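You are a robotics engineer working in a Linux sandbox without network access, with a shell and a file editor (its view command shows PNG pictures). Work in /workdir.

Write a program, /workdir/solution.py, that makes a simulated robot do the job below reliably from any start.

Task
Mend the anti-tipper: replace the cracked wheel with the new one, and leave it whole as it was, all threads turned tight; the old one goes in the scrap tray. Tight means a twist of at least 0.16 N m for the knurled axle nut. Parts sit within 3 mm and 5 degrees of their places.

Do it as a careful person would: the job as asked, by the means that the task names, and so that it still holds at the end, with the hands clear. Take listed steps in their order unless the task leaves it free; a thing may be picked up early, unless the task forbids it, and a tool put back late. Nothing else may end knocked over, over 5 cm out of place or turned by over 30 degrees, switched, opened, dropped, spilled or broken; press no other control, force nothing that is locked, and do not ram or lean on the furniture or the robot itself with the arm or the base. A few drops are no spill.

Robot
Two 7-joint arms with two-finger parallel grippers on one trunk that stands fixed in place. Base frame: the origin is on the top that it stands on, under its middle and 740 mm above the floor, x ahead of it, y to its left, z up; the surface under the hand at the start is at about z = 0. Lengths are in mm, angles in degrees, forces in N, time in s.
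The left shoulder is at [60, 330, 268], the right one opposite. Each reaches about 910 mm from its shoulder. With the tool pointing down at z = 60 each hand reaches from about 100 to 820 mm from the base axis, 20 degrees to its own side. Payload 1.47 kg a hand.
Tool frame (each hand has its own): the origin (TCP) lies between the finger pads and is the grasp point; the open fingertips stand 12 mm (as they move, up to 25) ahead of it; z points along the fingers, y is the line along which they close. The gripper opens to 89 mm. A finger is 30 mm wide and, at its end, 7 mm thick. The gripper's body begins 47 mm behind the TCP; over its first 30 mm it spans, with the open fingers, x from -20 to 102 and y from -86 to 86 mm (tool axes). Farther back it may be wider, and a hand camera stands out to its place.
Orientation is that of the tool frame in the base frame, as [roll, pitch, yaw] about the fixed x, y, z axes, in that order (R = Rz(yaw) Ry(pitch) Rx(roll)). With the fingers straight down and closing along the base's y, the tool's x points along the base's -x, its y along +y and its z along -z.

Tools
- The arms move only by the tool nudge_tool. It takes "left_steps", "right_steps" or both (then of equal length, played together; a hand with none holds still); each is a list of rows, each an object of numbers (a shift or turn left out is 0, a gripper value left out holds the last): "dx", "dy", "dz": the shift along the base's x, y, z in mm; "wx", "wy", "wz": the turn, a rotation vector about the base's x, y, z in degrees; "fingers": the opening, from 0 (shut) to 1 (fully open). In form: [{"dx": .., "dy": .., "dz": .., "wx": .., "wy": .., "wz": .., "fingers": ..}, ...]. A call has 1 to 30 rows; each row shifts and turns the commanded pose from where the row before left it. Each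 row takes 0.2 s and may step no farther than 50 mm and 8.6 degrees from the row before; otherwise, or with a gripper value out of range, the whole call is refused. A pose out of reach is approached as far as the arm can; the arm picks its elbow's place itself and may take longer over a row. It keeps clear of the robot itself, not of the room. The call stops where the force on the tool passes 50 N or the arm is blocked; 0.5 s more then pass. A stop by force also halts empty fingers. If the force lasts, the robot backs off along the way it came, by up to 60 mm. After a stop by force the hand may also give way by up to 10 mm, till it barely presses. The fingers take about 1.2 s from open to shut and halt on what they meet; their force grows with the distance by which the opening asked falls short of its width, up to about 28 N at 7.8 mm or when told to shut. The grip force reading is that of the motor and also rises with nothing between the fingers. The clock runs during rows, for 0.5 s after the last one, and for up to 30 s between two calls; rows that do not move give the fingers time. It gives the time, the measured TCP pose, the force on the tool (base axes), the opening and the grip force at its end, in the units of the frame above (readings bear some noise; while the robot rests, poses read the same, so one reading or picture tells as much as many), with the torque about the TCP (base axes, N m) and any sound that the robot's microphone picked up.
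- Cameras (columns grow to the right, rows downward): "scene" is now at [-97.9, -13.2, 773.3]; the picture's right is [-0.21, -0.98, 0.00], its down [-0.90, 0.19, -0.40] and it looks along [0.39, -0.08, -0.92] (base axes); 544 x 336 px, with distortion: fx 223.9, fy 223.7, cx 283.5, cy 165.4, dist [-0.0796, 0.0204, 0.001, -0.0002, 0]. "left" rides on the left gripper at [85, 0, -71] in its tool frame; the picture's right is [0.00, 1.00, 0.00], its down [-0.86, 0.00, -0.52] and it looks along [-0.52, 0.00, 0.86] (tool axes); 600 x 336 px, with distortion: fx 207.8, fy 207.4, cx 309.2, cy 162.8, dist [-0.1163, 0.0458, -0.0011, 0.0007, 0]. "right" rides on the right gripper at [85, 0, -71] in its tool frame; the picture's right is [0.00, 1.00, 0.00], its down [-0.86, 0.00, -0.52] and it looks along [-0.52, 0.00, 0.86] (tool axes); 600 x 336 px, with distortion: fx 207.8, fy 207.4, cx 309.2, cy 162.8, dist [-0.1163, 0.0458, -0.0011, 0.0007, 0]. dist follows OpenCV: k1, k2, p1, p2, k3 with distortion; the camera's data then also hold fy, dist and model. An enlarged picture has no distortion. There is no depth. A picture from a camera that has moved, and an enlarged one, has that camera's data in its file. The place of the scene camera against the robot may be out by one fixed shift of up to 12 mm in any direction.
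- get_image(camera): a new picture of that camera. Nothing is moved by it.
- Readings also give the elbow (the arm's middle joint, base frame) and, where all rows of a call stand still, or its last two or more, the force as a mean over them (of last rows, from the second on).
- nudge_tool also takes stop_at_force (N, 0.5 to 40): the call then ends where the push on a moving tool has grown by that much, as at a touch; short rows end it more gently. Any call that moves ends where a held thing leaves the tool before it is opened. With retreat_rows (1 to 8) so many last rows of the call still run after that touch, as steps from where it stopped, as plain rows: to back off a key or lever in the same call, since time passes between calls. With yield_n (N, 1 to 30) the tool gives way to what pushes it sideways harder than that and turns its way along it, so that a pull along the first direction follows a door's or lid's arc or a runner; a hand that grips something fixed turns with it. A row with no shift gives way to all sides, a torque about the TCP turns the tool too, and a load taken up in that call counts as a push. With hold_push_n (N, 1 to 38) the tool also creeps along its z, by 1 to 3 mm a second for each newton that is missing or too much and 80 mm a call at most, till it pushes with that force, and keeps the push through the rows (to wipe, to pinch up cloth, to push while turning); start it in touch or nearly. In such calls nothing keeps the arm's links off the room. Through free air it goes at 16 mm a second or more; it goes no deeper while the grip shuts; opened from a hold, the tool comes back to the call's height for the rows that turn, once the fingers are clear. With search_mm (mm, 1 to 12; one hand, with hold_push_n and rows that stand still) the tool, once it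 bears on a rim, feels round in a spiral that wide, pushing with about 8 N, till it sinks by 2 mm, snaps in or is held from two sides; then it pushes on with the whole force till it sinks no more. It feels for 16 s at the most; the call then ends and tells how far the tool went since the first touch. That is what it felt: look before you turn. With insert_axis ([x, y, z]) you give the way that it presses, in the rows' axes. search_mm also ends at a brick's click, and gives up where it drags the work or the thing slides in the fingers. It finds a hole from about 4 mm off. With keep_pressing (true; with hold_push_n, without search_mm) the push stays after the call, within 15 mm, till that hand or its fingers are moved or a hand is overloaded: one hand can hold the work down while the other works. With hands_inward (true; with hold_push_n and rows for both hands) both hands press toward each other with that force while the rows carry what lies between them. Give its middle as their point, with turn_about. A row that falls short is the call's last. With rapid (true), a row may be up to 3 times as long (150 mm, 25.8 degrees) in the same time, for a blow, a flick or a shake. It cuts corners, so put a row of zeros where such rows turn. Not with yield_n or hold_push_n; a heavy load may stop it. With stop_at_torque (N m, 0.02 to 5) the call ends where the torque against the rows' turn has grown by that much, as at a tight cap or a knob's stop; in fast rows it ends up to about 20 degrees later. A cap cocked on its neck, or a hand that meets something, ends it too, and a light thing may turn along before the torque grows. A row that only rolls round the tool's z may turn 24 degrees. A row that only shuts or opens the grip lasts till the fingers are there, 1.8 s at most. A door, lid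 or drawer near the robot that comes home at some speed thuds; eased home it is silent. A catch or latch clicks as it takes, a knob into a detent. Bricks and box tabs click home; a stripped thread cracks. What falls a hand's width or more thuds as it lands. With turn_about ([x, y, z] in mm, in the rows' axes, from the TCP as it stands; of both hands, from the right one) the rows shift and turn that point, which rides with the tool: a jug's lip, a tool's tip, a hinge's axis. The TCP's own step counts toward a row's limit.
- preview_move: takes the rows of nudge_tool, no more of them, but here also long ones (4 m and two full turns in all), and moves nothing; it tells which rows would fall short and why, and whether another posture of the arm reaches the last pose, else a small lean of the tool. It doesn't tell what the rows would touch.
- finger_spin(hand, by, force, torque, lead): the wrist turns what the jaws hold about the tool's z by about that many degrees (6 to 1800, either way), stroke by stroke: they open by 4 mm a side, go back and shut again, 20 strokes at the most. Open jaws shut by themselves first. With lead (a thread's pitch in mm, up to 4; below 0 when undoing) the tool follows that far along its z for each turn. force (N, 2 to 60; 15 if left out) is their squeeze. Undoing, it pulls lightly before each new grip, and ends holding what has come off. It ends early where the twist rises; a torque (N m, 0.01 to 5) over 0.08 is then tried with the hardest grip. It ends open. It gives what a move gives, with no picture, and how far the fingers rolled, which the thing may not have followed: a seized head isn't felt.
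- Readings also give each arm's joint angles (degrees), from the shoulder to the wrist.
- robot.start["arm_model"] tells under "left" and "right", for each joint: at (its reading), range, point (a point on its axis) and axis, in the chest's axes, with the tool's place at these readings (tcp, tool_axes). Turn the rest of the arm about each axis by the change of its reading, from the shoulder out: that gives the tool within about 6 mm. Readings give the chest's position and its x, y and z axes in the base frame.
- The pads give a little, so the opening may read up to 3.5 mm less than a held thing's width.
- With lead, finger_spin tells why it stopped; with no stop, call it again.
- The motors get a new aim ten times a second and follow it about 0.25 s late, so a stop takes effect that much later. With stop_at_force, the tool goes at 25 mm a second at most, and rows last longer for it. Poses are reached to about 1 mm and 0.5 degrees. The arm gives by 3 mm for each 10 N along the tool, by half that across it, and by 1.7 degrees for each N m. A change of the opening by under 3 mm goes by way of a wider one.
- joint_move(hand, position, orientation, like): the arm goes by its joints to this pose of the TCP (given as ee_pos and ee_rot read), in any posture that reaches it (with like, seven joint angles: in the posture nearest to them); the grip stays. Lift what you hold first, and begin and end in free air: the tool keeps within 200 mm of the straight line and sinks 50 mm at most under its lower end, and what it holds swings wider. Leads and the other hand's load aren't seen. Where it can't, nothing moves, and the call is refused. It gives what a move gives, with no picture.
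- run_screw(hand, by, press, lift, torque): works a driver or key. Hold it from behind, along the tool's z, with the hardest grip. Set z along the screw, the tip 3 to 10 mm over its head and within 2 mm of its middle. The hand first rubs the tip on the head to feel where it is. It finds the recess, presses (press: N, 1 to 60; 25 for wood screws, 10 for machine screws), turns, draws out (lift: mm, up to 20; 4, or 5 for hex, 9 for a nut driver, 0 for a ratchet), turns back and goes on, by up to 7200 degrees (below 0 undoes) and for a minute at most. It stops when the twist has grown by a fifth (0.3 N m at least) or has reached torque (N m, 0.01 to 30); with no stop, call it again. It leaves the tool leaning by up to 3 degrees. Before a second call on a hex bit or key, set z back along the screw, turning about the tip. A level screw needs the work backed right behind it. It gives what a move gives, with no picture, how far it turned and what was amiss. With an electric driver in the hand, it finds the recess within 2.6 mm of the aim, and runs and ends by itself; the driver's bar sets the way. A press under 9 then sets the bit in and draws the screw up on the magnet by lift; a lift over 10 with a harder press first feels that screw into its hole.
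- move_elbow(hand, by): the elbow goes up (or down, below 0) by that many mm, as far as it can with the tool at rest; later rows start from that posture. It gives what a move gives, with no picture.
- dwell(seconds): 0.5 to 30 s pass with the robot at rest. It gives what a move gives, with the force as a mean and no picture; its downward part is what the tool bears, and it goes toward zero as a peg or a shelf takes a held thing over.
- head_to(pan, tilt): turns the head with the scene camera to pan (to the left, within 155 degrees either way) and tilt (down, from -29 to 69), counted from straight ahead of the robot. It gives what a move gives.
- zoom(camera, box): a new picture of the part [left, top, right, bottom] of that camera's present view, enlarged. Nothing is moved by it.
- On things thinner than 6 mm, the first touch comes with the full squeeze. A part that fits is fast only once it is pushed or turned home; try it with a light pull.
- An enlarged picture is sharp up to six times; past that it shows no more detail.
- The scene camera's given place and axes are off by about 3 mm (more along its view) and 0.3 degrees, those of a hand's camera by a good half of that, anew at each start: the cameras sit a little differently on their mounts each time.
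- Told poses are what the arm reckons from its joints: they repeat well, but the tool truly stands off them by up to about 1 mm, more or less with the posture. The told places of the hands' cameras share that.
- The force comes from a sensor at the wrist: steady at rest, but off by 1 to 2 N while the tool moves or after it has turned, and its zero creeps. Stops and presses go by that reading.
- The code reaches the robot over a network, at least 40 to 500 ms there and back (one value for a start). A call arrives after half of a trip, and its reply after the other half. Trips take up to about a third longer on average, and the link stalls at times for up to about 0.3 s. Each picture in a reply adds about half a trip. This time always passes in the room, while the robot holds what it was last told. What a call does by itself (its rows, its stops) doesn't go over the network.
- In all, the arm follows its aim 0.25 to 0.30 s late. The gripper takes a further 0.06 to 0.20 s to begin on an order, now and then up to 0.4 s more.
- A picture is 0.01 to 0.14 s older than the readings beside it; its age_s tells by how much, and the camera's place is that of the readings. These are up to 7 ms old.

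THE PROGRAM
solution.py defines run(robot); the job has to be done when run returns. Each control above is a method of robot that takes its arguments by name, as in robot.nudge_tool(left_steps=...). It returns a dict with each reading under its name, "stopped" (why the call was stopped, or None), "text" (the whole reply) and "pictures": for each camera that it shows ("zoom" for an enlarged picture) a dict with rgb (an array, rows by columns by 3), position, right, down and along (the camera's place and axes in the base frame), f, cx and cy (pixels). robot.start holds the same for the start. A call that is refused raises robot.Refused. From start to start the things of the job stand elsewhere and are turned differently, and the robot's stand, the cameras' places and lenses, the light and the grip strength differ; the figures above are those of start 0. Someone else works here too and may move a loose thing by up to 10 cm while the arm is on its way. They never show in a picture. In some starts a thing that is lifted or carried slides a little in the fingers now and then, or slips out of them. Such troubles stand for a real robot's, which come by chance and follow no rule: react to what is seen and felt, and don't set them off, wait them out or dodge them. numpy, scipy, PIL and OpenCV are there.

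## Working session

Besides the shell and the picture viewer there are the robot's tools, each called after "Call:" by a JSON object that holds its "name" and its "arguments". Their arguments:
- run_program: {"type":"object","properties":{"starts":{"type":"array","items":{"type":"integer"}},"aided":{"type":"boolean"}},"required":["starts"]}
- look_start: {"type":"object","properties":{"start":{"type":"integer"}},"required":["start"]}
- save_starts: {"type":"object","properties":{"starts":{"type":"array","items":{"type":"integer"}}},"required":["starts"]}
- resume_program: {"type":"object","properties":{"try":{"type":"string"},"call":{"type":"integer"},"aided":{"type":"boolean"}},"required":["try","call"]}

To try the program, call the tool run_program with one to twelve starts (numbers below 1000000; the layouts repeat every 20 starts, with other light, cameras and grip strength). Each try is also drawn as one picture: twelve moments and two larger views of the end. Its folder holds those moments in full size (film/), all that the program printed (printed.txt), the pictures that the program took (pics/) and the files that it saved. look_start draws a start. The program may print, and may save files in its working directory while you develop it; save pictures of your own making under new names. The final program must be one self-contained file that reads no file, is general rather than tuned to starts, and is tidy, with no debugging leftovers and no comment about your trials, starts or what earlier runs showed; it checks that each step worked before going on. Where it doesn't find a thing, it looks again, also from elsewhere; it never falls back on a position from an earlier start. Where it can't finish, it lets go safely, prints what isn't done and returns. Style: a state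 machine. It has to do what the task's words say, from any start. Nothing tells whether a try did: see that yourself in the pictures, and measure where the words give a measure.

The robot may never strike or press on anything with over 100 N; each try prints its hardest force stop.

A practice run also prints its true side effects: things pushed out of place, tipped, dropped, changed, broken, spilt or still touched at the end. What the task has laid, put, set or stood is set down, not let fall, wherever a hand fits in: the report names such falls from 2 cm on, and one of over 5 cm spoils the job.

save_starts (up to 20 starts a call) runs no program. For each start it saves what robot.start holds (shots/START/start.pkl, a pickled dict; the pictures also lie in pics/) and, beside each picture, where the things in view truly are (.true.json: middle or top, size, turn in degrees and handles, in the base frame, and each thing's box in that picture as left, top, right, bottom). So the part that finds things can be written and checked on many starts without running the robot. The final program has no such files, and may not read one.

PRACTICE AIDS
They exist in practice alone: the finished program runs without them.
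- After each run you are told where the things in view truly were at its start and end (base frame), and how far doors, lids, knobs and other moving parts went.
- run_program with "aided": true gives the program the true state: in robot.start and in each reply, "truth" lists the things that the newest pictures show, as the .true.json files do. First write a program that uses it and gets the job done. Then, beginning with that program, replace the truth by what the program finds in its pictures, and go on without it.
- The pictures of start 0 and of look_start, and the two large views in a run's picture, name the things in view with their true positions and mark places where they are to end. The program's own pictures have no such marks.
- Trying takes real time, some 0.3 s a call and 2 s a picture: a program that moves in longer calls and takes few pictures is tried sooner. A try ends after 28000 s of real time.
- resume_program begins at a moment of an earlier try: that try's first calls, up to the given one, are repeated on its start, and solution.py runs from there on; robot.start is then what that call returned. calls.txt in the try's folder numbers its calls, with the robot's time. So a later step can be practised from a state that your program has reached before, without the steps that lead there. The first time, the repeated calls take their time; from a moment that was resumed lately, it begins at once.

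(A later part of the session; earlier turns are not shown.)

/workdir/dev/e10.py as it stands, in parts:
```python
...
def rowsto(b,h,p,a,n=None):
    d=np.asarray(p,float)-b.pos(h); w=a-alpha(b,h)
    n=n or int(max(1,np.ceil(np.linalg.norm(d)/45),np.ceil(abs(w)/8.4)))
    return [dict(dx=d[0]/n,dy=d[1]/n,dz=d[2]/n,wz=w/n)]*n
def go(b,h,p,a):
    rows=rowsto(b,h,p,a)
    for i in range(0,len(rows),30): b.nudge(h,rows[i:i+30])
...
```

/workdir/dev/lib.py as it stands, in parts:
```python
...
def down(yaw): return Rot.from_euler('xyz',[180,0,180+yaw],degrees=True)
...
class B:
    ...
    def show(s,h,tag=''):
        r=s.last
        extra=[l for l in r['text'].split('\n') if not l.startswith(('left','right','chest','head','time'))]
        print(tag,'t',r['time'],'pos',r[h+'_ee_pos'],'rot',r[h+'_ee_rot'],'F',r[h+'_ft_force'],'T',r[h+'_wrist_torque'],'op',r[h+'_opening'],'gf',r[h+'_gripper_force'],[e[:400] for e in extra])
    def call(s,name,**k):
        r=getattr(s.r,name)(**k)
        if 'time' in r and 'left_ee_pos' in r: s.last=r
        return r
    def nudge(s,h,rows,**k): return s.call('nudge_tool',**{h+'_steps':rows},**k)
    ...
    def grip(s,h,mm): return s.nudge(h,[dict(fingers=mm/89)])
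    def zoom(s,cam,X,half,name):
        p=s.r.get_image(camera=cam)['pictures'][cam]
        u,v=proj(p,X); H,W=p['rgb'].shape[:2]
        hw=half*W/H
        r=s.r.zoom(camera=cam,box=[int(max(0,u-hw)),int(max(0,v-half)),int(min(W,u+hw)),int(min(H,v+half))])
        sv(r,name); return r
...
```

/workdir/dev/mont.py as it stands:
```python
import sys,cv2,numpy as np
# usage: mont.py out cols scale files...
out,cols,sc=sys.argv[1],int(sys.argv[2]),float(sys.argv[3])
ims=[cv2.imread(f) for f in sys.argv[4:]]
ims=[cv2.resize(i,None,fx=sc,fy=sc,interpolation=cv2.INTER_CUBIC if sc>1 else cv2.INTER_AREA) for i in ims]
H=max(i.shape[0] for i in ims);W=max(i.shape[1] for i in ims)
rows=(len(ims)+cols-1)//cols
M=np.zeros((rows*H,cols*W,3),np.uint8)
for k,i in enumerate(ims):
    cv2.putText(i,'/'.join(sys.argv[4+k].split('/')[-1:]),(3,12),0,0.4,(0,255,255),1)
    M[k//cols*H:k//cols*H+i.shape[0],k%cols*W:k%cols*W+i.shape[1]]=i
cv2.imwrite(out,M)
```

Call:
{"name": "run_program", "arguments": {"starts": [1,2,3,4,5,6,7,8,9,10], "aided": true}}

```text
start 1: the program ran to its end; ended at 15 s after 22 calls; force stops 0; side effects: none; picture: runs/013_start1/film.png
truly, at the start (base frame, mm): new wheel middle [76.0, -117.0, 11.0], turned 59.0 degrees; knurled axle nut middle [200.0, -100.0, 74.0], turned -90.0 degrees; axle cap middle [200.0, -100.0, 89.0], turned -90.0 degrees; cracked wheel middle [200.0, -100.0, 55.0], turned -90.0 degrees; scrap tray top [163.0, 34.0, 4.0], turned -8.0 degrees; wheel leaflet middle [506.0, -122.0, 133.0], turned -78.0 degrees; marker pen middle [385.0, -490.0, 9.0], turned -82.0 degrees; masking tape middle [490.0, -440.0, 13.0], turned -90.0 degrees; nail brush middle [380.0, -640.0, 17.0], turned -100.0 degrees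; scrap tray middle [163.0, 34.0, 15.0], turned -8.0 degrees; tape measure middle [620.0, -430.0, 33.0], turned -70.0 degrees; spring clamp middle [502.0, -609.0, 12.0], turned -85.0 degrees; safety goggles middle [490.0, 230.0, 37.0], turned -96.0 degrees; angle bracket middle [385.0, 220.0, 30.0], turned -65.0 degrees; oil can middle [600.0, -610.0, 93.0], turned -75.0 degrees
truly, at the end (base frame, mm): new wheel middle [76.0, -117.0, 11.0], turned 59.0 degrees; knurled axle nut middle [200.0, -100.0, 74.0], turned -90.0 degrees; axle cap middle [200.0, -100.0, 89.0], turned -90.0 degrees; cracked wheel middle [200.0, -100.0, 55.0], turned -90.0 degrees; scrap tray top [163.0, 34.0, 4.0], turned -8.0 degrees; scrap tray middle [163.0, 34.0, 15.0], turned -8.0 degrees; wheel leaflet middle [506.0, -122.0, 133.0], turned -78.0 degrees; glue bottle middle [480.0, 400.0, 88.0], turned -80.0 degrees; sanding block middle [380.0, 370.0, 15.0], turned -78.0 degrees; angle bracket middle [385.0, 220.0, 30.0], turned -65.0 degrees; safety goggles middle [490.0, 230.0, 37.0], turned -96.0 degrees; duct tape middle [600.0, 380.0, 24.0], turned -90.0 degrees
[1.9, -46.4, -5.6, 134.1, -3.8, 92.1, -2.2] [0.9, -46.6, -4.8, 134.6, -3.5, 91.7, -2.6] [-116.1, 340.9, 507.9] [-117.0, -336.9, 507.0] [299.1, 360.8, 351.3] [179.7, 0.0, -0.1] [299.2, -360.1, 349.4] [-180.0, -0.1, 0.1]
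left [76.0, -117.0, 24] -90 left hand would fall short: row 2, 3 (row 2: the arm would meet the other arm; short by 33.0 mm and 5.0 degrees; another posture of the arm reaches the last pose)
left [76.0, -117.0, 24] -45 every row is in reach
left [76.0, -117.0, 24] 0 left hand would fall short: row 2 (row 2: the arm would meet the other arm; short by 7.0 mm and 0.0 degrees; another posture of the arm reaches the last pose)
left [76.0, -117.0, 24] 45 every row is in reach
left [76.0, -117.0, 24] 90 every row is in reach
right [76.0, -117.0, 24] -90 every row is in reach
right [76.0, -117.0, 24] -45 every row is in reach
right [76.0, -117.0, 24] 0 every row is in reach
right [76.0, -117.0, 24] 45 every row is in reach
right [76.0, -117.0, 24] 90 every row is in reach
[42.6, -41.3, 14.5, 155.6, 10.4, 65.4, -40.8] [ 199.6 -100.4  199.6]
[42.9, -35.0, 16.4, 163.1, 12.0, 51.6, -40.9] [ 201.  -100.7  135.4]

start 2: the program ran to its end; ended at 16 s after 12 calls; force stops 0; side effects: none; picture: runs/013_start2/film.png
truly, at the start (base frame, mm): new wheel middle [237.0, -29.0, 11.0], turned -54.0 degrees; knurled axle nut middle [250.0, -100.0, 74.0], turned -90.0 degrees; axle cap middle [250.0, -100.0, 89.0], turned -90.0 degrees; cracked wheel middle [250.0, -100.0, 55.0], turned -90.0 degrees; scrap tray top [147.0, 138.0, 4.0], turned -65.0 degrees; marker pen middle [435.0, -490.0, 9.0], turned -82.0 degrees; masking tape middle [540.0, -440.0, 13.0], turned -90.0 degrees; wheel leaflet middle [529.0, -95.0, 133.0], turned -93.0 degrees; angle bracket middle [435.0, 220.0, 30.0], turned -65.0 degrees; safety goggles middle [540.0, 230.0, 37.0], turned -96.0 degrees; nail brush middle [430.0, -640.0, 17.0], turned -100.0 degrees; tape measure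 middle [670.0, -430.0, 33.0], turned -70.0 degrees; spring clamp middle [552.0, -609.0, 12.0], turned -85.0 degrees; scrap tray middle [147.0, 138.0, 15.0], turned -65.0 degrees; sanding block middle [430.0, 370.0, 15.0], turned -78.0 degrees
truly, at the end (base frame, mm): new wheel middle [237.0, -29.0, 11.0], turned -54.0 degrees; knurled axle nut middle [250.0, -100.0, 74.0], turned -90.0 degrees; axle cap middle [250.0, -100.0, 89.0], turned -90.0 degrees; cracked wheel middle [250.0, -100.0, 55.0], turned -90.0 degrees; scrap tray top [147.0, 138.0, 4.0], turned -65.0 degrees; wheel leaflet middle [529.0, -95.0, 133.0], turned -93.0 degrees; scrap tray middle [147.0, 138.0, 15.0], turned -65.0 degrees; sanding block middle [430.0, 370.0, 15.0], turned -78.0 degrees; glue bottle middle [530.0, 400.0, 88.0], turned -80.0 degrees; angle bracket middle [435.0, 220.0, 30.0], turned -65.0 degrees; safety goggles middle [540.0, 230.0, 37.0], turned -96.0 degrees
[-8.5, -46.1, 1.0, 134.4, 0.8, 91.6, -7.7] [-4.0, -46.3, -2.0, 134.5, -1.4, 91.4, -5.6] [-113.0, 303.1, 509.0] [-114.8, -320.1, 509.1] [300.3, 358.5, 349.9] [179.9, -0.1, 0.2] [300.3, -360.6, 349.9] [180.0, -0.3, 0.3]
[35.0, -33.9, 14.5, 151.3, 8.8, 62.2, -46.8] [248.9 -99.3 199.3]
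[35.1, -27.7, 15.9, 158.5, 9.6, 48.8, -47.2] [ 249.9 -100.9  135.7]

start 3: the program ran to its end; ended at 13 s after 22 calls; force stops 0; side effects: none; picture: runs/013_start3/film.png
truly, at the start (base frame, mm): new wheel middle [128.0, -51.0, 11.0], turned 126.0 degrees; knurled axle nut middle [250.0, -100.0, 74.0], turned -90.0 degrees; axle cap middle [250.0, -100.0, 89.0], turned -90.0 degrees; cracked wheel middle [250.0, -100.0, 55.0], turned -90.0 degrees; scrap tray top [294.0, 137.0, 4.0], turned -95.0 degrees; wheel leaflet middle [494.0, -125.0, 133.0], turned -91.0 degrees; masking tape middle [540.0, -440.0, 13.0], turned -90.0 degrees; marker pen middle [435.0, -490.0, 9.0], turned -82.0 degrees; tape measure middle [670.0, -430.0, 33.0], turned -70.0 degrees; safety goggles middle [540.0, 230.0, 37.0], turned -96.0 degrees; scrap tray middle [294.0, 137.0, 15.0], turned -95.0 degrees; angle bracket middle [435.0, 220.0, 30.0], turned -65.0 degrees; nail brush middle [430.0, -640.0, 17.0], turned -100.0 degrees; spring clamp middle [552.0, -609.0, 12.0], turned -85.0 degrees; box of wood screws middle [665.0, 220.0, 26.0], turned -85.0 degrees; oil can middle [650.0, -609.0, 93.0], turned -75.0 degrees
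truly, at the end (base frame, mm): new wheel middle [128.0, -51.0, 11.0], turned 126.0 degrees; knurled axle nut middle [250.0, -100.0, 74.0], turned -90.0 degrees; axle cap middle [250.0, -100.0, 89.0], turned -90.0 degrees; cracked wheel middle [250.0, -100.0, 55.0], turned -90.0 degrees; scrap tray top [294.0, 137.0, 4.0], turned -95.0 degrees; wheel leaflet middle [494.0, -125.0, 133.0], turned -91.0 degrees; scrap tray middle [294.0, 137.0, 15.0], turned -95.0 degrees; sanding block middle [430.0, 370.0, 15.0], turned -78.0 degrees; glue bottle middle [530.0, 400.0, 88.0], turned -80.0 degrees; angle bracket middle [435.0, 220.0, 30.0], turned -65.0 degrees; safety goggles middle [540.0, 230.0, 37.0], turned -96.0 degrees
[-10.6, -46.1, 1.8, 134.4, 1.5, 91.6, -9.6] [-9.3, -46.2, 1.2, 134.6, 1.0, 91.6, -8.3] [-111.0, 296.0, 509.1] [-112.9, -300.1, 509.0] [300.2, 361.4, 350.1] [179.8, -0.2, -0.2] [299.3, -359.9, 349.1] [-179.9, 0.0, -0.1]
left [128.0, -51.0, 24] -90 every row is in reach
left [128.0, -51.0, 24] -45 every row is in reach
left [128.0, -51.0, 24] 0 every row is in reach
left [128.0, -51.0, 24] 45 every row is in reach
left [128.0, -51.0, 24] 90 every row is in reach
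right [128.0, -51.0, 24] -90 every row is in reach
right [128.0, -51.0, 24] -45 every row is in reach
right [128.0, -51.0, 24] 0 every row is in reach
right [128.0, -51.0, 24] 45 every row is in reach
right [128.0, -51.0, 24] 90 every row is in reach
[29.2, -34.7, 19.5, 151.1, 12.3, 62.7, -50.5] [250.1 -99.5 199.4]
[29.4, -28.2, 21.7, 158.3, 13.4, 49.4, -50.3] [ 249.6 -101.6  134.2]

start 4: the program ran to its end; ended at 17 s after 22 calls; force stops 0; side effects: none; picture: runs/013_start4/film.png
truly, at the start (base frame, mm): new wheel middle [79.0, 227.0, 11.0], turned 95.0 degrees; knurled axle nut middle [150.0, 50.0, 74.0], turned -90.0 degrees; axle cap middle [150.0, 50.0, 89.0], turned -90.0 degrees; cracked wheel middle [150.0, 50.0, 55.0], turned -90.0 degrees; scrap tray top [219.0, 83.0, 4.0], turned 109.0 degrees; wheel leaflet middle [445.0, 5.0, 133.0], turned -92.0 degrees; safety goggles middle [440.0, 380.0, 37.0], turned -96.0 degrees; angle bracket middle [335.0, 370.0, 30.0], turned -65.0 degrees; scrap tray middle [219.0, 83.0, 15.0], turned 109.0 degrees; masking tape middle [440.0, -290.0, 13.0], turned -90.0 degrees; glue bottle middle [430.0, 550.0, 88.0], turned -80.0 degrees; box of wood screws middle [565.0, 370.0, 26.0], turned -85.0 degrees; sanding block middle [330.0, 520.0, 15.0], turned -78.0 degrees; tape measure middle [570.0, -280.0, 33.0], turned -70.0 degrees; marker pen middle [335.0, -340.0, 9.0], turned -82.0 degrees; duct tape middle [550.0, 530.0, 24.0], turned -90.0 degrees
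truly, at the end (base frame, mm): new wheel middle [79.0, 227.0, 11.0], turned 95.0 degrees; knurled axle nut middle [150.0, 50.0, 74.0], turned -90.0 degrees; axle cap middle [150.0, 50.0, 89.0], turned -90.0 degrees; cracked wheel middle [150.0, 50.0, 55.0], turned -90.0 degrees; scrap tray top [219.0, 83.0, 4.0], turned 109.0 degrees; scrap tray middle [219.0, 83.0, 15.0], turned 109.0 degrees; wheel leaflet middle [445.0, 5.0, 133.0], turned -92.0 degrees; marker pen middle [335.0, -340.0, 9.0], turned -82.0 degrees; nail brush middle [330.0, -490.0, 17.0], turned -100.0 degrees; masking tape middle [440.0, -290.0, 13.0], turned -90.0 degrees; spring clamp middle [452.0, -459.0, 12.0], turned -85.0 degrees; angle bracket middle [335.0, 370.0, 30.0], turned -65.0 degrees; oil can middle [550.0, -459.0, 93.0], turned -75.0 degrees; tape measure middle [570.0, -280.0, 33.0], turned -70.0 degrees; safety goggles middle [440.0, 380.0, 37.0], turned -96.0 degrees
[4.0, -46.2, -6.3, 134.2, -4.7, 91.8, -0.2] [-11.9, -46.3, 2.5, 134.2, 2.3, 92.1, -10.0] [-115.0, 347.9, 508.0] [-111.1, -291.9, 508.1] [301.3, 358.3, 349.8] [-179.8, -0.1, 0.2] [298.2, -359.9, 351.5] [-179.6, 0.0, -0.1]
left [79.0, 227.0, 24] -90 left hand would fall short: row 2, 3 (row 2: the arm would meet the robot's body; short by 101.0 mm and 29.0 degrees; no clear posture reaches the last pose from here; it does with the tool turned by [11.0, 11.0, 0.0] degrees about the base axes)
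left [79.0, 227.0, 24] -45 left hand would fall short: row 2, 3 (row 2: the arm would meet the robot's body; short by 96.0 mm and 13.0 degrees; no clear posture reaches the last pose from here)
left [79.0, 227.0, 24] 0 left hand would fall short: row 2, 3 (row 2: the arm would meet the robot's body; short by 102.0 mm and 0.0 degrees; no clear posture reaches the last pose from here)
left [79.0, 227.0, 24] 45 left hand would fall short: row 2, 3 (row 2: the arm would meet the robot's body; short by 128.0 mm and 18.0 degrees; no clear posture reaches the last pose from here)
left [79.0, 227.0, 24] 90 left hand would fall short: row 2, 3 (row 2: the arm would meet the robot's body; short by 143.0 mm and 40.0 degrees; no clear posture reaches the last pose from here)
right [79.0, 227.0, 24] -90 right hand would fall short: row 2, 3 (row 2: the arm would meet the other arm; short by 92.0 mm and 12.0 degrees; no clear posture reaches the last pose from here; it does with the tool turned by [11.0, 11.0, 0.0] degrees about the base axes)
right [79.0, 227.0, 24] -45 right hand would fall short: row 2, 3 (row 2: the arm would meet the other arm; short by 86.0 mm and 6.0 degrees; no clear posture reaches the last pose from here)
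right [79.0, 227.0, 24] 0 right hand would fall short: row 2, 3 (row 2: the arm would meet the robot's body; short by 103.0 mm and 0.0 degrees; no clear posture reaches the last pose from here)
right [79.0, 227.0, 24] 45 right hand would fall short: row 2, 3 (row 2: the arm would meet the other arm; short by 118.0 mm and 8.0 degrees; no clear posture reaches the last pose from here)
right [79.0, 227.0, 24] 90 right hand would fall short: row 2, 3 (row 2: the arm would meet the other arm; short by 82.0 mm and 11.0 degrees; no clear posture reaches the last pose from here)
[47.7, -37.1, 22.0, 151.9, 14.6, 63.7, -31.1] [150.8  50.7 200.8]
[47.9, -30.2, 25.3, 159.0, 16.4, 49.8, -30.7] [149.6  50.3 134.6]

start 5: the program ran to its end; ended at 21 s after 12 calls; force stops 0; side effects: none; picture: runs/013_start5/film.png
truly, at the start (base frame, mm): new wheel middle [249.0, 162.0, 11.0], turned 97.0 degrees; knurled axle nut middle [200.0, 50.0, 74.0], turned -90.0 degrees; axle cap middle [200.0, 50.0, 89.0], turned -90.0 degrees; cracked wheel middle [200.0, 50.0, 55.0], turned -90.0 degrees; scrap tray top [44.0, 179.0, 4.0], turned 19.0 degrees; wheel leaflet middle [453.0, 41.0, 133.0], turned -89.0 degrees; angle bracket middle [385.0, 370.0, 30.0], turned -65.0 degrees; safety goggles middle [490.0, 380.0, 37.0], turned -96.0 degrees; sanding block middle [380.0, 520.0, 15.0], turned -78.0 degrees; glue bottle middle [480.0, 550.0, 88.0], turned -80.0 degrees; masking tape middle [490.0, -290.0, 13.0], turned -90.0 degrees; tape measure middle [620.0, -280.0, 33.0], turned -70.0 degrees
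truly, at the end (base frame, mm): new wheel middle [249.0, 162.0, 11.0], turned 97.0 degrees; knurled axle nut middle [200.0, 50.0, 74.0], turned -90.0 degrees; axle cap middle [200.0, 50.0, 89.0], turned -90.0 degrees; cracked wheel middle [200.0, 50.0, 55.0], turned -90.0 degrees; scrap tray top [44.0, 179.0, 4.0], turned 19.0 degrees; scrap tray middle [44.0, 179.0, 15.0], turned 19.0 degrees; wheel leaflet middle [453.0, 41.0, 133.0], turned -89.0 degrees; marker pen middle [385.0, -340.0, 9.0], turned -82.0 degrees; nail brush middle [380.0, -490.0, 17.0], turned -100.0 degrees; masking tape middle [490.0, -290.0, 13.0], turned -90.0 degrees; angle bracket middle [385.0, 370.0, 30.0], turned -65.0 degrees; spring clamp middle [502.0, -459.0, 12.0], turned -85.0 degrees; safety goggles middle [490.0, 380.0, 37.0], turned -96.0 degrees; oil can middle [600.0, -460.0, 93.0], turned -75.0 degrees
[-5.4, -45.8, -1.0, 134.4, -0.8, 91.5, -6.0] [-13.1, -45.9, 3.5, 134.0, 2.8, 91.9, -10.3] [-112.9, 315.0, 510.1] [-108.9, -288.1, 510.0] [300.8, 360.2, 349.1] [-180.0, 0.1, 0.1] [301.0, -359.0, 351.4] [-179.7, 0.0, -0.3]
[35.7, -32.7, 25.2, 148.6, 15.1, 62.5, -40.0] [200.2  50.4 200.5]
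[35.7, -25.8, 28.7, 155.6, 16.1, 48.4, -39.0] [198.9  49.3 133.7]

start 6: the program ran to its end; ended at 14 s after 12 calls; force stops 0; side effects: none; picture: runs/013_start6/film.png
truly, at the start (base frame, mm): new wheel middle [158.0, 3.0, 11.0], turned -43.0 degrees; knurled axle nut middle [250.0, -50.0, 74.0], turned -90.0 degrees; axle cap middle [250.0, -50.0, 89.0], turned -90.0 degrees; cracked wheel middle [250.0, -50.0, 55.0], turned -90.0 degrees; scrap tray top [276.0, 232.0, 4.0], turned -78.0 degrees; wheel leaflet middle [482.0, -70.0, 133.0], turned -88.0 degrees; scrap tray middle [276.0, 232.0, 15.0], turned -78.0 degrees; angle bracket middle [435.0, 270.0, 30.0], turned -65.0 degrees; safety goggles middle [540.0, 280.0, 37.0], turned -96.0 degrees; masking tape middle [540.0, -390.0, 13.0], turned -90.0 degrees; marker pen middle [435.0, -440.0, 9.0], turned -82.0 degrees; tape measure middle [670.0, -380.0, 33.0], turned -70.0 degrees; sanding block middle [430.0, 420.0, 15.0], turned -78.0 degrees; glue bottle middle [530.0, 450.0, 88.0], turned -80.0 degrees
truly, at the end (base frame, mm): new wheel middle [158.0, 3.0, 11.0], turned -43.0 degrees; knurled axle nut middle [250.0, -50.0, 74.0], turned -90.0 degrees; axle cap middle [250.0, -50.0, 89.0], turned -90.0 degrees; cracked wheel middle [250.0, -50.0, 55.0], turned -90.0 degrees; scrap tray top [276.0, 232.0, 4.0], turned -78.0 degrees; wheel leaflet middle [482.0, -70.0, 133.0], turned -88.0 degrees; scrap tray middle [276.0, 232.0, 15.0], turned -78.0 degrees; sanding block middle [430.0, 420.0, 15.0], turned -78.0 degrees; angle bracket middle [435.0, 270.0, 30.0], turned -65.0 degrees; glue bottle middle [530.0, 450.0, 88.0], turned -80.0 degrees; safety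 goggles middle [540.0, 280.0, 37.0], turned -96.0 degrees
[-7.8, -46.2, 0.3, 134.4, 0.5, 91.7, -7.6] [14.6, -48.0, -12.7, 134.2, -9.4, 93.0, 5.4] [-114.0, 306.0, 509.1] [-114.9, -387.1, 501.8] [299.7, 359.3, 350.7] [179.7, -0.2, 0.0] [298.9, -360.3, 349.6] [-179.9, 0.0, 0.1]
[53.2, -23.8, 2.5, 144.8, 1.1, 59.2, -35.3] [249.9 -49.8 200.5]
[52.8, -17.6, 3.0, 151.2, 1.3, 46.4, -35.3] [250.6 -50.  136.1]

start 7: the program ran to its end; ended at 13 s after 12 calls; force stops 0; side effects: none; picture: runs/013_start7/film.png
truly, at the start (base frame, mm): new wheel middle [298.0, -177.0, 11.0], turned -142.0 degrees; knurled axle nut middle [200.0, -100.0, 74.0], turned -90.0 degrees; axle cap middle [200.0, -100.0, 89.0], turned -90.0 degrees; cracked wheel middle [200.0, -100.0, 55.0], turned -90.0 degrees; scrap tray top [169.0, 59.0, 4.0], turned -73.0 degrees; marker pen middle [385.0, -490.0, 9.0], turned -82.0 degrees; masking tape middle [490.0, -440.0, 13.0], turned -90.0 degrees; wheel leaflet middle [480.0, -140.0, 133.0], turned -92.0 degrees; spring clamp middle [502.0, -609.0, 12.0], turned -85.0 degrees; nail brush middle [380.0, -640.0, 17.0], turned -100.0 degrees; tape measure middle [620.0, -430.0, 33.0], turned -70.0 degrees; oil can middle [600.0, -610.0, 93.0], turned -75.0 degrees; safety goggles middle [490.0, 230.0, 37.0], turned -96.0 degrees; angle bracket middle [385.0, 220.0, 30.0], turned -65.0 degrees; box of wood screws middle [615.0, 220.0, 26.0], turned -85.0 degrees; scrap tray middle [169.0, 59.0, 15.0], turned -73.0 degrees
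truly, at the end (base frame, mm): new wheel middle [298.0, -177.0, 11.0], turned -142.0 degrees; knurled axle nut middle [200.0, -100.0, 74.0], turned -90.0 degrees; axle cap middle [200.0, -100.0, 89.0], turned -90.0 degrees; cracked wheel middle [200.0, -100.0, 55.0], turned -90.0 degrees; scrap tray top [169.0, 59.0, 4.0], turned -73.0 degrees; scrap tray middle [169.0, 59.0, 15.0], turned -73.0 degrees; wheel leaflet middle [480.0, -140.0, 133.0], turned -92.0 degrees; glue bottle middle [480.0, 400.0, 88.0], turned -80.0 degrees; sanding block middle [380.0, 370.0, 15.0], turned -78.0 degrees; angle bracket middle [385.0, 220.0, 30.0], turned -65.0 degrees; safety goggles middle [490.0, 230.0, 37.0], turned -96.0 degrees; duct tape middle [600.0, 380.0, 24.0], turned -90.0 degrees
[-10.6, -46.1, 1.8, 134.4, 1.5, 91.5, -9.5] [-14.6, -46.2, 4.6, 134.6, 3.1, 91.8, -11.3] [-111.2, 296.2, 509.1] [-108.9, -282.1, 507.9] [300.1, 361.4, 349.5] [179.8, -0.1, -0.2] [299.1, -359.7, 348.3] [179.8, 0.2, -0.1]
[28.6, -44.9, 26.6, 155.1, 20.0, 68.0, -49.8] [199.3 -99.9 200.4]
[28.3, -38.7, 31.7, 162.5, 24.0, 54.6, -50.5] [ 199.9 -100.6  134.9]

start 8: the program ran to its end; ended at 13 s after 12 calls; force stops 0; side effects: none; picture: runs/013_start8/film.png
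truly, at the start (base frame, mm): new wheel middle [180.0, -31.0, 11.0], turned -61.0 degrees; knurled axle nut middle [250.0, 0.0, 74.0], turned -90.0 degrees; axle cap middle [250.0, 0.0, 89.0], turned -90.0 degrees; cracked wheel middle [250.0, 0.0, 55.0], turned -90.0 degrees; scrap tray top [272.0, 276.0, 4.0], turned -79.0 degrees; wheel leaflet middle [583.0, -51.0, 133.0], turned -94.0 degrees; masking tape middle [540.0, -340.0, 13.0], turned -90.0 degrees; scrap tray middle [272.0, 276.0, 15.0], turned -79.0 degrees; marker pen middle [435.0, -390.0, 9.0], turned -82.0 degrees; angle bracket middle [435.0, 320.0, 30.0], turned -65.0 degrees; safety goggles middle [540.0, 330.0, 37.0], turned -96.0 degrees; tape measure middle [670.0, -330.0, 33.0], turned -70.0 degrees; nail brush middle [430.0, -540.0, 17.0], turned -100.0 degrees; spring clamp middle [552.0, -509.0, 12.0], turned -85.0 degrees; sanding block middle [430.0, 470.0, 15.0], turned -78.0 degrees
truly, at the end (base frame, mm): new wheel middle [180.0, -31.0, 11.0], turned -61.0 degrees; knurled axle nut middle [250.0, 0.0, 74.0], turned -90.0 degrees; axle cap middle [250.0, 0.0, 89.0], turned -90.0 degrees; cracked wheel middle [250.0, 0.0, 55.0], turned -90.0 degrees; scrap tray top [272.0, 276.0, 4.0], turned -79.0 degrees; scrap tray middle [272.0, 276.0, 15.0], turned -79.0 degrees; wheel leaflet middle [583.0, -51.0, 133.0], turned -94.0 degrees; angle bracket middle [435.0, 320.0, 30.0], turned -65.0 degrees; sanding block middle [430.0, 470.0, 15.0], turned -78.0 degrees; safety goggles middle [540.0, 330.0, 37.0], turned -96.0 degrees; glue bottle middle [530.0, 500.0, 88.0], turned -80.0 degrees
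[-10.0, -46.4, 1.7, 134.5, 1.4, 91.7, -8.7] [15.7, -48.1, -13.3, 134.1, -9.9, 93.2, 6.1] [-113.0, 298.2, 508.1] [-114.1, -391.0, 502.0] [298.9, 359.1, 350.4] [179.9, -0.2, 0.0] [299.3, -360.6, 350.3] [180.0, 0.0, 0.0]
[53.1, -15.2, 6.6, 137.5, 2.2, 57.6, -31.7] [249.8   0.6 199.8]
[52.7, -9.1, 7.3, 143.4, 1.8, 45.7, -31.4] [250.   -0.6 134.3]

start 9: the program ran to its end; ended at 15 s after 12 calls; force stops 0; side effects: none; picture: runs/013_start9/film.png
truly, at the start (base frame, mm): new wheel middle [247.0, 115.0, 11.0], turned 51.0 degrees; knurled axle nut middle [200.0, 50.0, 74.0], turned -90.0 degrees; axle cap middle [200.0, 50.0, 89.0], turned -90.0 degrees; cracked wheel middle [200.0, 50.0, 55.0], turned -90.0 degrees; scrap tray top [32.0, 146.0, 4.0], turned 87.0 degrees; safety goggles middle [490.0, 380.0, 37.0], turned -96.0 degrees; angle bracket middle [385.0, 370.0, 30.0], turned -65.0 degrees; wheel leaflet middle [540.0, -1.0, 133.0], turned -94.0 degrees; sanding block middle [380.0, 520.0, 15.0], turned -78.0 degrees; glue bottle middle [480.0, 550.0, 88.0], turned -80.0 degrees; box of wood screws middle [615.0, 370.0, 26.0], turned -85.0 degrees; duct tape middle [600.0, 530.0, 24.0], turned -90.0 degrees
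truly, at the end (base frame, mm): new wheel middle [247.0, 115.0, 11.0], turned 51.0 degrees; knurled axle nut middle [200.0, 50.0, 74.0], turned -90.0 degrees; axle cap middle [200.0, 50.0, 89.0], turned -90.0 degrees; cracked wheel middle [200.0, 50.0, 55.0], turned -90.0 degrees; scrap tray top [32.0, 146.0, 4.0], turned 87.0 degrees; scrap tray middle [32.0, 146.0, 15.0], turned 87.0 degrees; wheel leaflet middle [540.0, -1.0, 133.0], turned -94.0 degrees; marker pen middle [385.0, -340.0, 9.0], turned -82.0 degrees; nail brush middle [380.0, -490.0, 17.0], turned -100.0 degrees; masking tape middle [490.0, -290.0, 13.0], turned -90.0 degrees; angle bracket middle [385.0, 370.0, 30.0], turned -65.0 degrees; spring clamp middle [502.0, -459.0, 12.0], turned -85.0 degrees; safety goggles middle [490.0, 380.0, 37.0], turned -96.0 degrees
[18.1, -48.6, -14.5, 134.2, -10.8, 93.1, 7.6] [-13.1, -46.4, 3.7, 134.3, 2.5, 91.9, -10.4] [-112.9, 400.0, 500.0] [-111.0, -287.0, 507.9] [299.8, 359.0, 349.9] [179.9, -0.3, -0.1] [298.8, -359.3, 350.6] [179.8, -0.1, 0.0]
[58.5, -29.8, 4.4, 149.2, 2.6, 60.5, -28.8] [200.5  50.4 200.6]
[58.3, -23.1, 5.3, 156.0, 2.9, 47.1, -28.7] [199.9  49.6 134.6]

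start 10: the program ran to its end; ended at 17 s after 22 calls; force stops 0; side effects: none; picture: runs/013_start10/film.png
truly, at the start (base frame, mm): new wheel middle [119.0, 0.0, 11.0], turned 27.0 degrees; knurled axle nut middle [150.0, -100.0, 74.0], turned -90.0 degrees; axle cap middle [150.0, -100.0, 89.0], turned -90.0 degrees; cracked wheel middle [150.0, -100.0, 55.0], turned -90.0 degrees; scrap tray top [85.0, 162.0, 4.0], turned -109.0 degrees; wheel leaflet middle [436.0, -152.0, 133.0], turned -87.0 degrees; marker pen middle [335.0, -490.0, 9.0], turned -82.0 degrees; masking tape middle [440.0, -440.0, 13.0], turned -90.0 degrees; spring clamp middle [452.0, -609.0, 12.0], turned -85.0 degrees; nail brush middle [330.0, -640.0, 17.0], turned -100.0 degrees; oil can middle [550.0, -609.0, 93.0], turned -75.0 degrees; tape measure middle [570.0, -430.0, 33.0], turned -70.0 degrees; safety goggles middle [440.0, 230.0, 37.0], turned -96.0 degrees; box of wood screws middle [565.0, 220.0, 26.0], turned -85.0 degrees; angle bracket middle [335.0, 220.0, 30.0], turned -65.0 degrees
truly, at the end (base frame, mm): new wheel middle [119.0, 0.0, 11.0], turned 27.0 degrees; knurled axle nut middle [150.0, -100.0, 74.0], turned -90.0 degrees; axle cap middle [150.0, -100.0, 89.0], turned -90.0 degrees; cracked wheel middle [150.0, -100.0, 55.0], turned -90.0 degrees; scrap tray top [85.0, 162.0, 4.0], turned -109.0 degrees; wheel leaflet middle [436.0, -152.0, 133.0], turned -87.0 degrees; scrap tray middle [85.0, 162.0, 15.0], turned -109.0 degrees; glue bottle middle [430.0, 400.0, 88.0], turned -80.0 degrees; sanding block middle [330.0, 370.0, 15.0], turned -78.0 degrees; safety goggles middle [440.0, 230.0, 37.0], turned -96.0 degrees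; angle bracket middle [335.0, 220.0, 30.0], turned -65.0 degrees; duct tape middle [550.0, 380.0, 24.0], turned -90.0 degrees; box of wood screws middle [565.0, 220.0, 26.0], turned -85.0 degrees
[-7.6, -46.0, 0.4, 134.4, 0.4, 91.5, -7.1] [-12.1, -46.1, 3.0, 134.2, 2.0, 92.0, -9.8] [-113.2, 306.0, 509.2] [-110.1, -291.0, 509.0] [300.7, 358.9, 349.6] [179.9, -0.1, 0.3] [299.4, -360.3, 350.6] [179.8, 0.1, -0.1]
left [119.0, 0.0, 24] -90 left hand would fall short: row 3 (row 3: the arm would meet the robot's body; short by 3.0 mm and 0.0 degrees; no clear posture reaches the last pose from here; it does with the tool turned by [-15.0, 0.0, 0.0] degrees about the base axes)
left [119.0, 0.0, 24] -45 every row is in reach
left [119.0, 0.0, 24] 0 every row is in reach
left [119.0, 0.0, 24] 45 every row is in reach
left [119.0, 0.0, 24] 90 left hand would fall short: row 3 (row 3: the arm would meet the robot's body; short by 3.0 mm and 0.0 degrees; no clear posture reaches the last pose from here; it does with the tool turned by [0.0, 15.0, 0.0] degrees about the base axes)
right [119.0, 0.0, 24] -90 every row is in reach
right [119.0, 0.0, 24] -45 every row is in reach
right [119.0, 0.0, 24] 0 every row is in reach
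right [119.0, 0.0, 24] 45 every row is in reach
right [119.0, 0.0, 24] 90 every row is in reach
[34.3, -53.0, 29.6, 158.0, 24.5, 72.6, -44.4] [149.3 -99.9 199.6]
[34.8, -47.2, 35.9, 165.5, 29.9, 59.5, -45.2] [150.4 -99.2 135.1]
```

```bash
cd /workdir; ls -d runs/*; ls -l --time-style=full-iso runs/*/printed.txt | tail -10; cat runs/016_start4/printed.txt
```

```text
runs/002_start1
runs/003_start0
runs/004_start0
runs/005_start0
runs/006_start0
runs/007_start0
runs/008_start0
runs/009_start0
runs/010_start0
runs/011_start0
runs/012_start0
runs/013_start1
runs/013_start10
runs/013_start2
runs/013_start3
runs/013_start4
runs/013_start5
runs/013_start6
runs/013_start7
runs/013_start8
runs/013_start9
-rw-r--r-- 1 agent agent 1132 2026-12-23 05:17:44.825274631 +0000 runs/013_start1/printed.txt
-rw-r--r-- 1 agent agent 1263 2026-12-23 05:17:29.112104778 +0000 runs/013_start10/printed.txt
-rw-r--r-- 1 agent agent  351 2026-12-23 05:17:07.308105757 +0000 runs/013_start2/printed.txt
-rw-r--r-- 1 agent agent  851 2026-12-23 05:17:08.676105696 +0000 runs/013_start3/printed.txt
-rw-r--r-- 1 agent agent 2443 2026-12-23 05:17:52.105411961 +0000 runs/013_start4/printed.txt
-rw-r--r-- 1 agent agent  353 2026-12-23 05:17:28.620104800 +0000 runs/013_start5/printed.txt
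-rw-r--r-- 1 agent agent  346 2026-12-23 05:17:24.793857573 +0000 runs/013_start6/printed.txt
-rw-r--r-- 1 agent agent  355 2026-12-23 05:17:23.292777876 +0000 runs/013_start7/printed.txt
-rw-r--r-- 1 agent agent  345 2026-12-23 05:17:06.348105800 +0000 runs/013_start8/printed.txt
-rw-r--r-- 1 agent agent  350 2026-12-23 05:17:08.060105723 +0000 runs/013_start9/printed.txtcat: runs/016_start4/printed.txt: No such file or directory
```

```bash
cd /workdir; ls runs/013_start4/pics; python3 dev/mont.py pics/v.png 4 0.8 $(for s in 1 4 9 10; do ls runs/013_start$s/pics/00[1-9]_scene.png runs/013_start$s/pics/*zoom.png | head -4; done)
```

```text
000_left.json
000_left.png
000_right.json
000_right.png
000_scene.json
000_scene.png
004_scene.json
004_scene.png
005_zoom.json
005_zoom.png
006_zoom.json
006_zoom.png
007_zoom.json
007_zoom.png
020_left.json
020_left.png
021_zoom.json
021_zoom.png
023_left.json
023_left.png
024_zoom.json
024_zoom.png
```

View /workdir/pics/v.png

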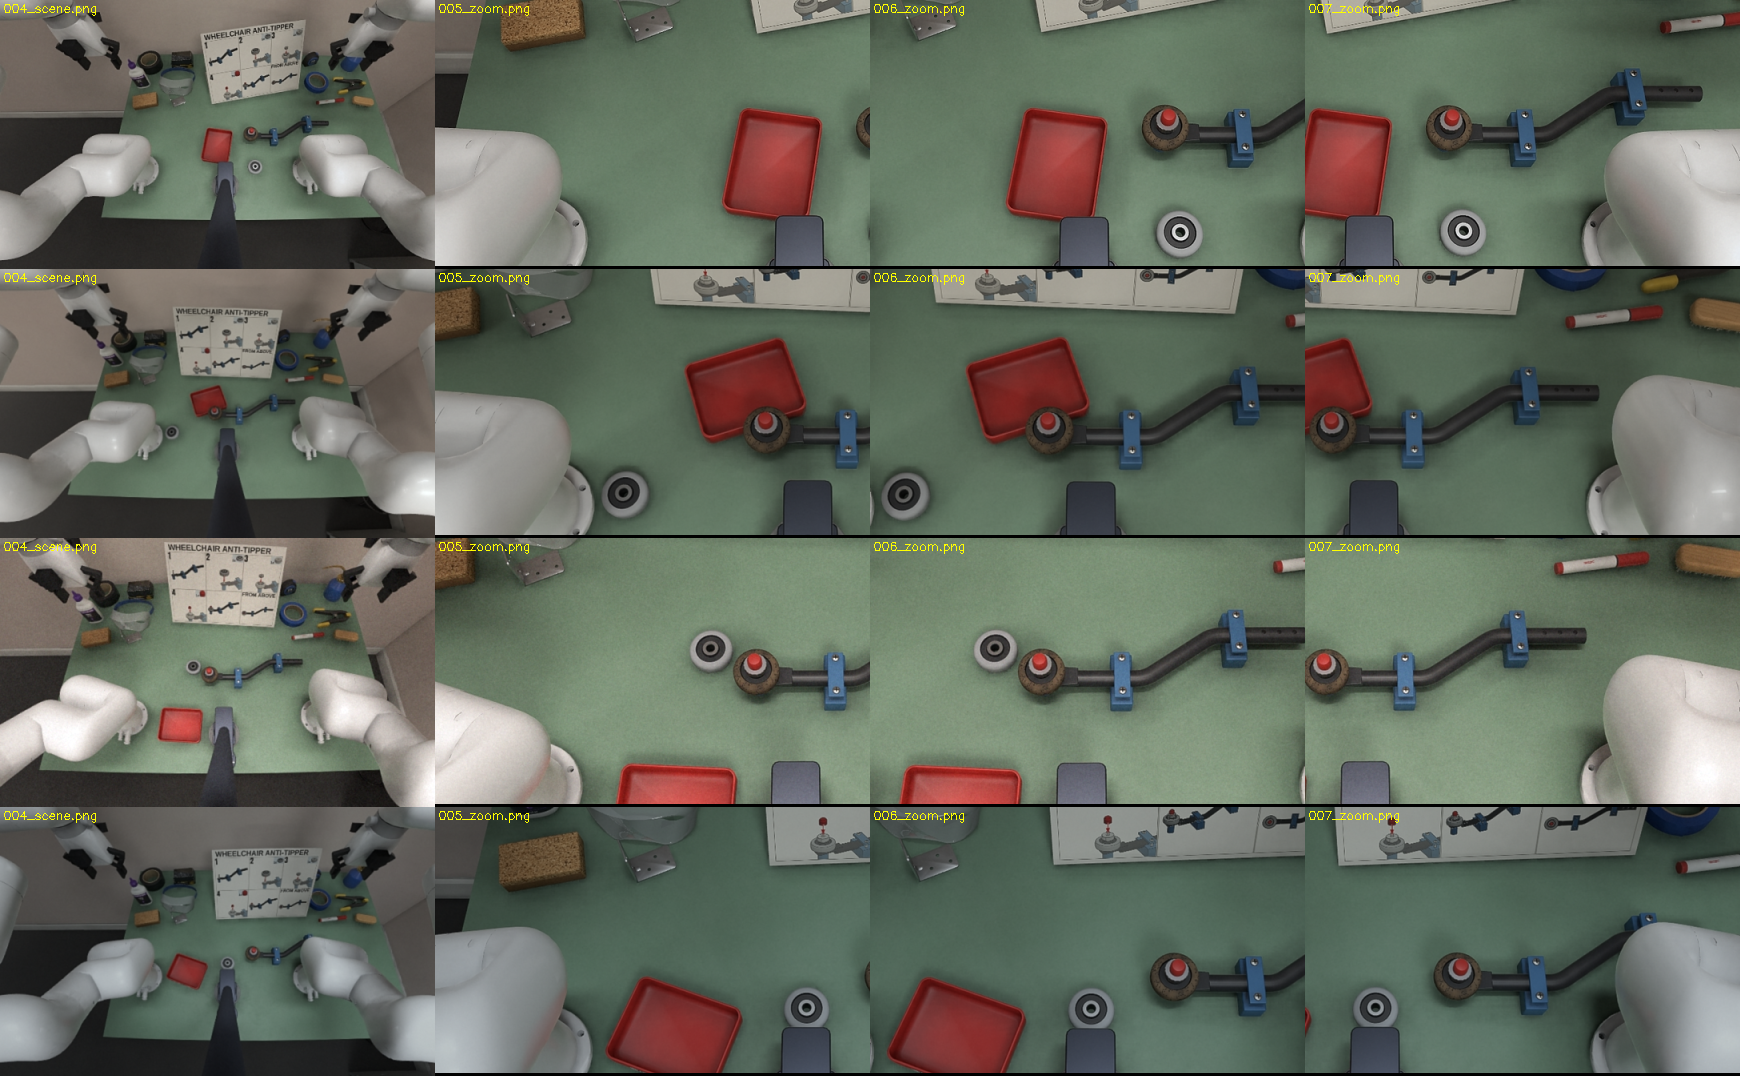

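```bash
cd /workdir; sed -n '1,/^def run/p' dev/e10.py | head -n -1 >> dev/lib.py; cat > dev/e11.py <<'E'
def run(robot):
    b=B(robot)
    b.call('nudge_tool',left_steps=rowsto(b,'left',[250,200,250],90,30),right_steps=rowsto(b,'right',[300,-300,300],90,30))
    R=Rot.from_euler('x',-45,degrees=True)*down(-90)
    b.go('left',[250,100,200],R); b.go('left',[250,100,100],R); b.show('left')
    b.zoom('left',[250,-100,55],28,'a.png')
    b.zoom('left',[271,-8,11],28,'b.png')
    go(b,'right',[250,-100,300],0);go(b,'right',[250,-100,150],0); b.grip('right',89); b.show('right')
    b.zoom('left',[250,-100,190],75,'c.png')
    go(b,'right',[250,-100,150],90); b.grip('right',72); b.show('right')
    b.zoom('left',[250,-100,190],75,'d.png')
    b.grip('right',40)
    b.zoom('left',[250,-100,190],75,'e.png')
    go(b,'right',[250,-100,109.5],0); b.grip('right',0); b.nudge('right',[dict(dz=5)]*8)
    b.zoom('left',[250,-100,100],28,'f.png')
E
cat dev/lib.py dev/e11.py > solution.py
```

```text
(no output)
```

Call:
{"name": "run_program", "arguments": {"starts": [0]}}

```text
start 0: the program crashed; ended at 0 s after 1 calls; force stops 0; side effects: none; picture: runs/014_start0/film.png
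truly, at the start (base frame, mm): new wheel middle [271.0, -8.0, 11.0], turned 129.0 degrees; knurled axle nut middle [250.0, -100.0, 74.0], turned -90.0 degrees; axle cap middle [250.0, -100.0, 89.0], turned -90.0 degrees; cracked wheel middle [250.0, -100.0, 55.0], turned -90.0 degrees; scrap tray top [233.0, 183.0, 4.0], turned -69.0 degrees; wheel leaflet middle [518.0, -142.0, 133.0], turned -82.0 degrees; angle bracket middle [435.0, 220.0, 30.0], turned -65.0 degrees; safety goggles middle [540.0, 230.0, 37.0], turned -96.0 degrees; masking tape middle [540.0, -440.0, 13.0], turned -90.0 degrees; scrap tray middle [233.0, 183.0, 15.0], turned -69.0 degrees; marker pen middle [435.0, -490.0, 9.0], turned -82.0 degrees; tape measure middle [670.0, -430.0, 33.0], turned -70.0 degrees; sanding block middle [430.0, 370.0, 15.0], turned -78.0 degrees; box of wood screws middle [665.0, 220.0, 26.0], turned -85.0 degrees
truly, at the end (base frame, mm): new wheel middle [271.0, -8.0, 11.0], turned 129.0 degrees; knurled axle nut middle [250.0, -100.0, 74.0], turned -90.0 degrees; axle cap middle [250.0, -100.0, 89.0], turned -90.0 degrees; cracked wheel middle [250.0, -100.0, 55.0], turned -90.0 degrees; scrap tray top [233.0, 183.0, 4.0], turned -69.0 degrees; wheel leaflet middle [518.0, -142.0, 133.0], turned -82.0 degrees; angle bracket middle [435.0, 220.0, 30.0], turned -65.0 degrees; safety goggles middle [540.0, 230.0, 37.0], turned -96.0 degrees; masking tape middle [540.0, -440.0, 13.0], turned -90.0 degrees; scrap tray middle [233.0, 183.0, 15.0], turned -69.0 degrees; marker pen middle [435.0, -490.0, 9.0], turned -82.0 degrees; tape measure middle [670.0, -430.0, 33.0], turned -70.0 degrees; sanding block middle [430.0, 370.0, 15.0], turned -78.0 degrees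; box of wood screws middle [665.0, 220.0, 26.0], turned -85.0 degrees
Traceback (most recent call last):
  File "solution.py", line 66, in run
    b.call('nudge_tool',left_steps=rowsto(b,'left',[250,200,250],90,30),right_steps=rowsto(b,'right',[300,-300,300],90,30))
    ~~~~~~^^^^^^^^^^^^^^^^^^^^^^^^^^^^^^^^^^^^^^^^^^^^^^^^^^^^^^^^^^^^^^^^^^^^^^^^^^^^^^^^^^^^^^^^^^^^^^^^^^^^^^^^^^^^^^^^^
  File "solution.py", line 23, in call
    r=getattr(s.r,name)(**k)
Refused: row 1 steps farther than a row can; nothing moved
```

```bash
cd /workdir; R=$(ls -d runs/* | tail -1); python3 dev/mont.py pics/v.png 2 1.5 $R/[a-f].png; ls $R/pics/*zoom.json | while read f; do cat $f; echo; done
```

```text
[ WARN:0@0.013] global loadsave.cpp:275 findDecoder imread_('runs/014_start0/[a-f].png'): can't open/read file: check file path/integrity
Traceback (most recent call last):
  File "/workdir/dev/mont.py", line 5, in <module>
    ims=[cv2.resize(i,None,fx=sc,fy=sc,interpolation=cv2.INTER_CUBIC if sc>1 else cv2.INTER_AREA) for i in ims]
         ~~~~~~~~~~^^^^^^^^^^^^^^^^^^^^^^^^^^^^^^^^^^^^^^^^^^^^^^^^^^^^^^^^^^^^^^^^^^^^^^^^^^^^^^
cv2.error: OpenCV(4.12.0) /io/opencv/modules/imgproc/src/resize.cpp:4208: error: (-215:Assertion failed) !ssize.empty() in function 'resize'

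ls: cannot access 'runs/014_start0/pics/*zoom.json': No such file or directory
```

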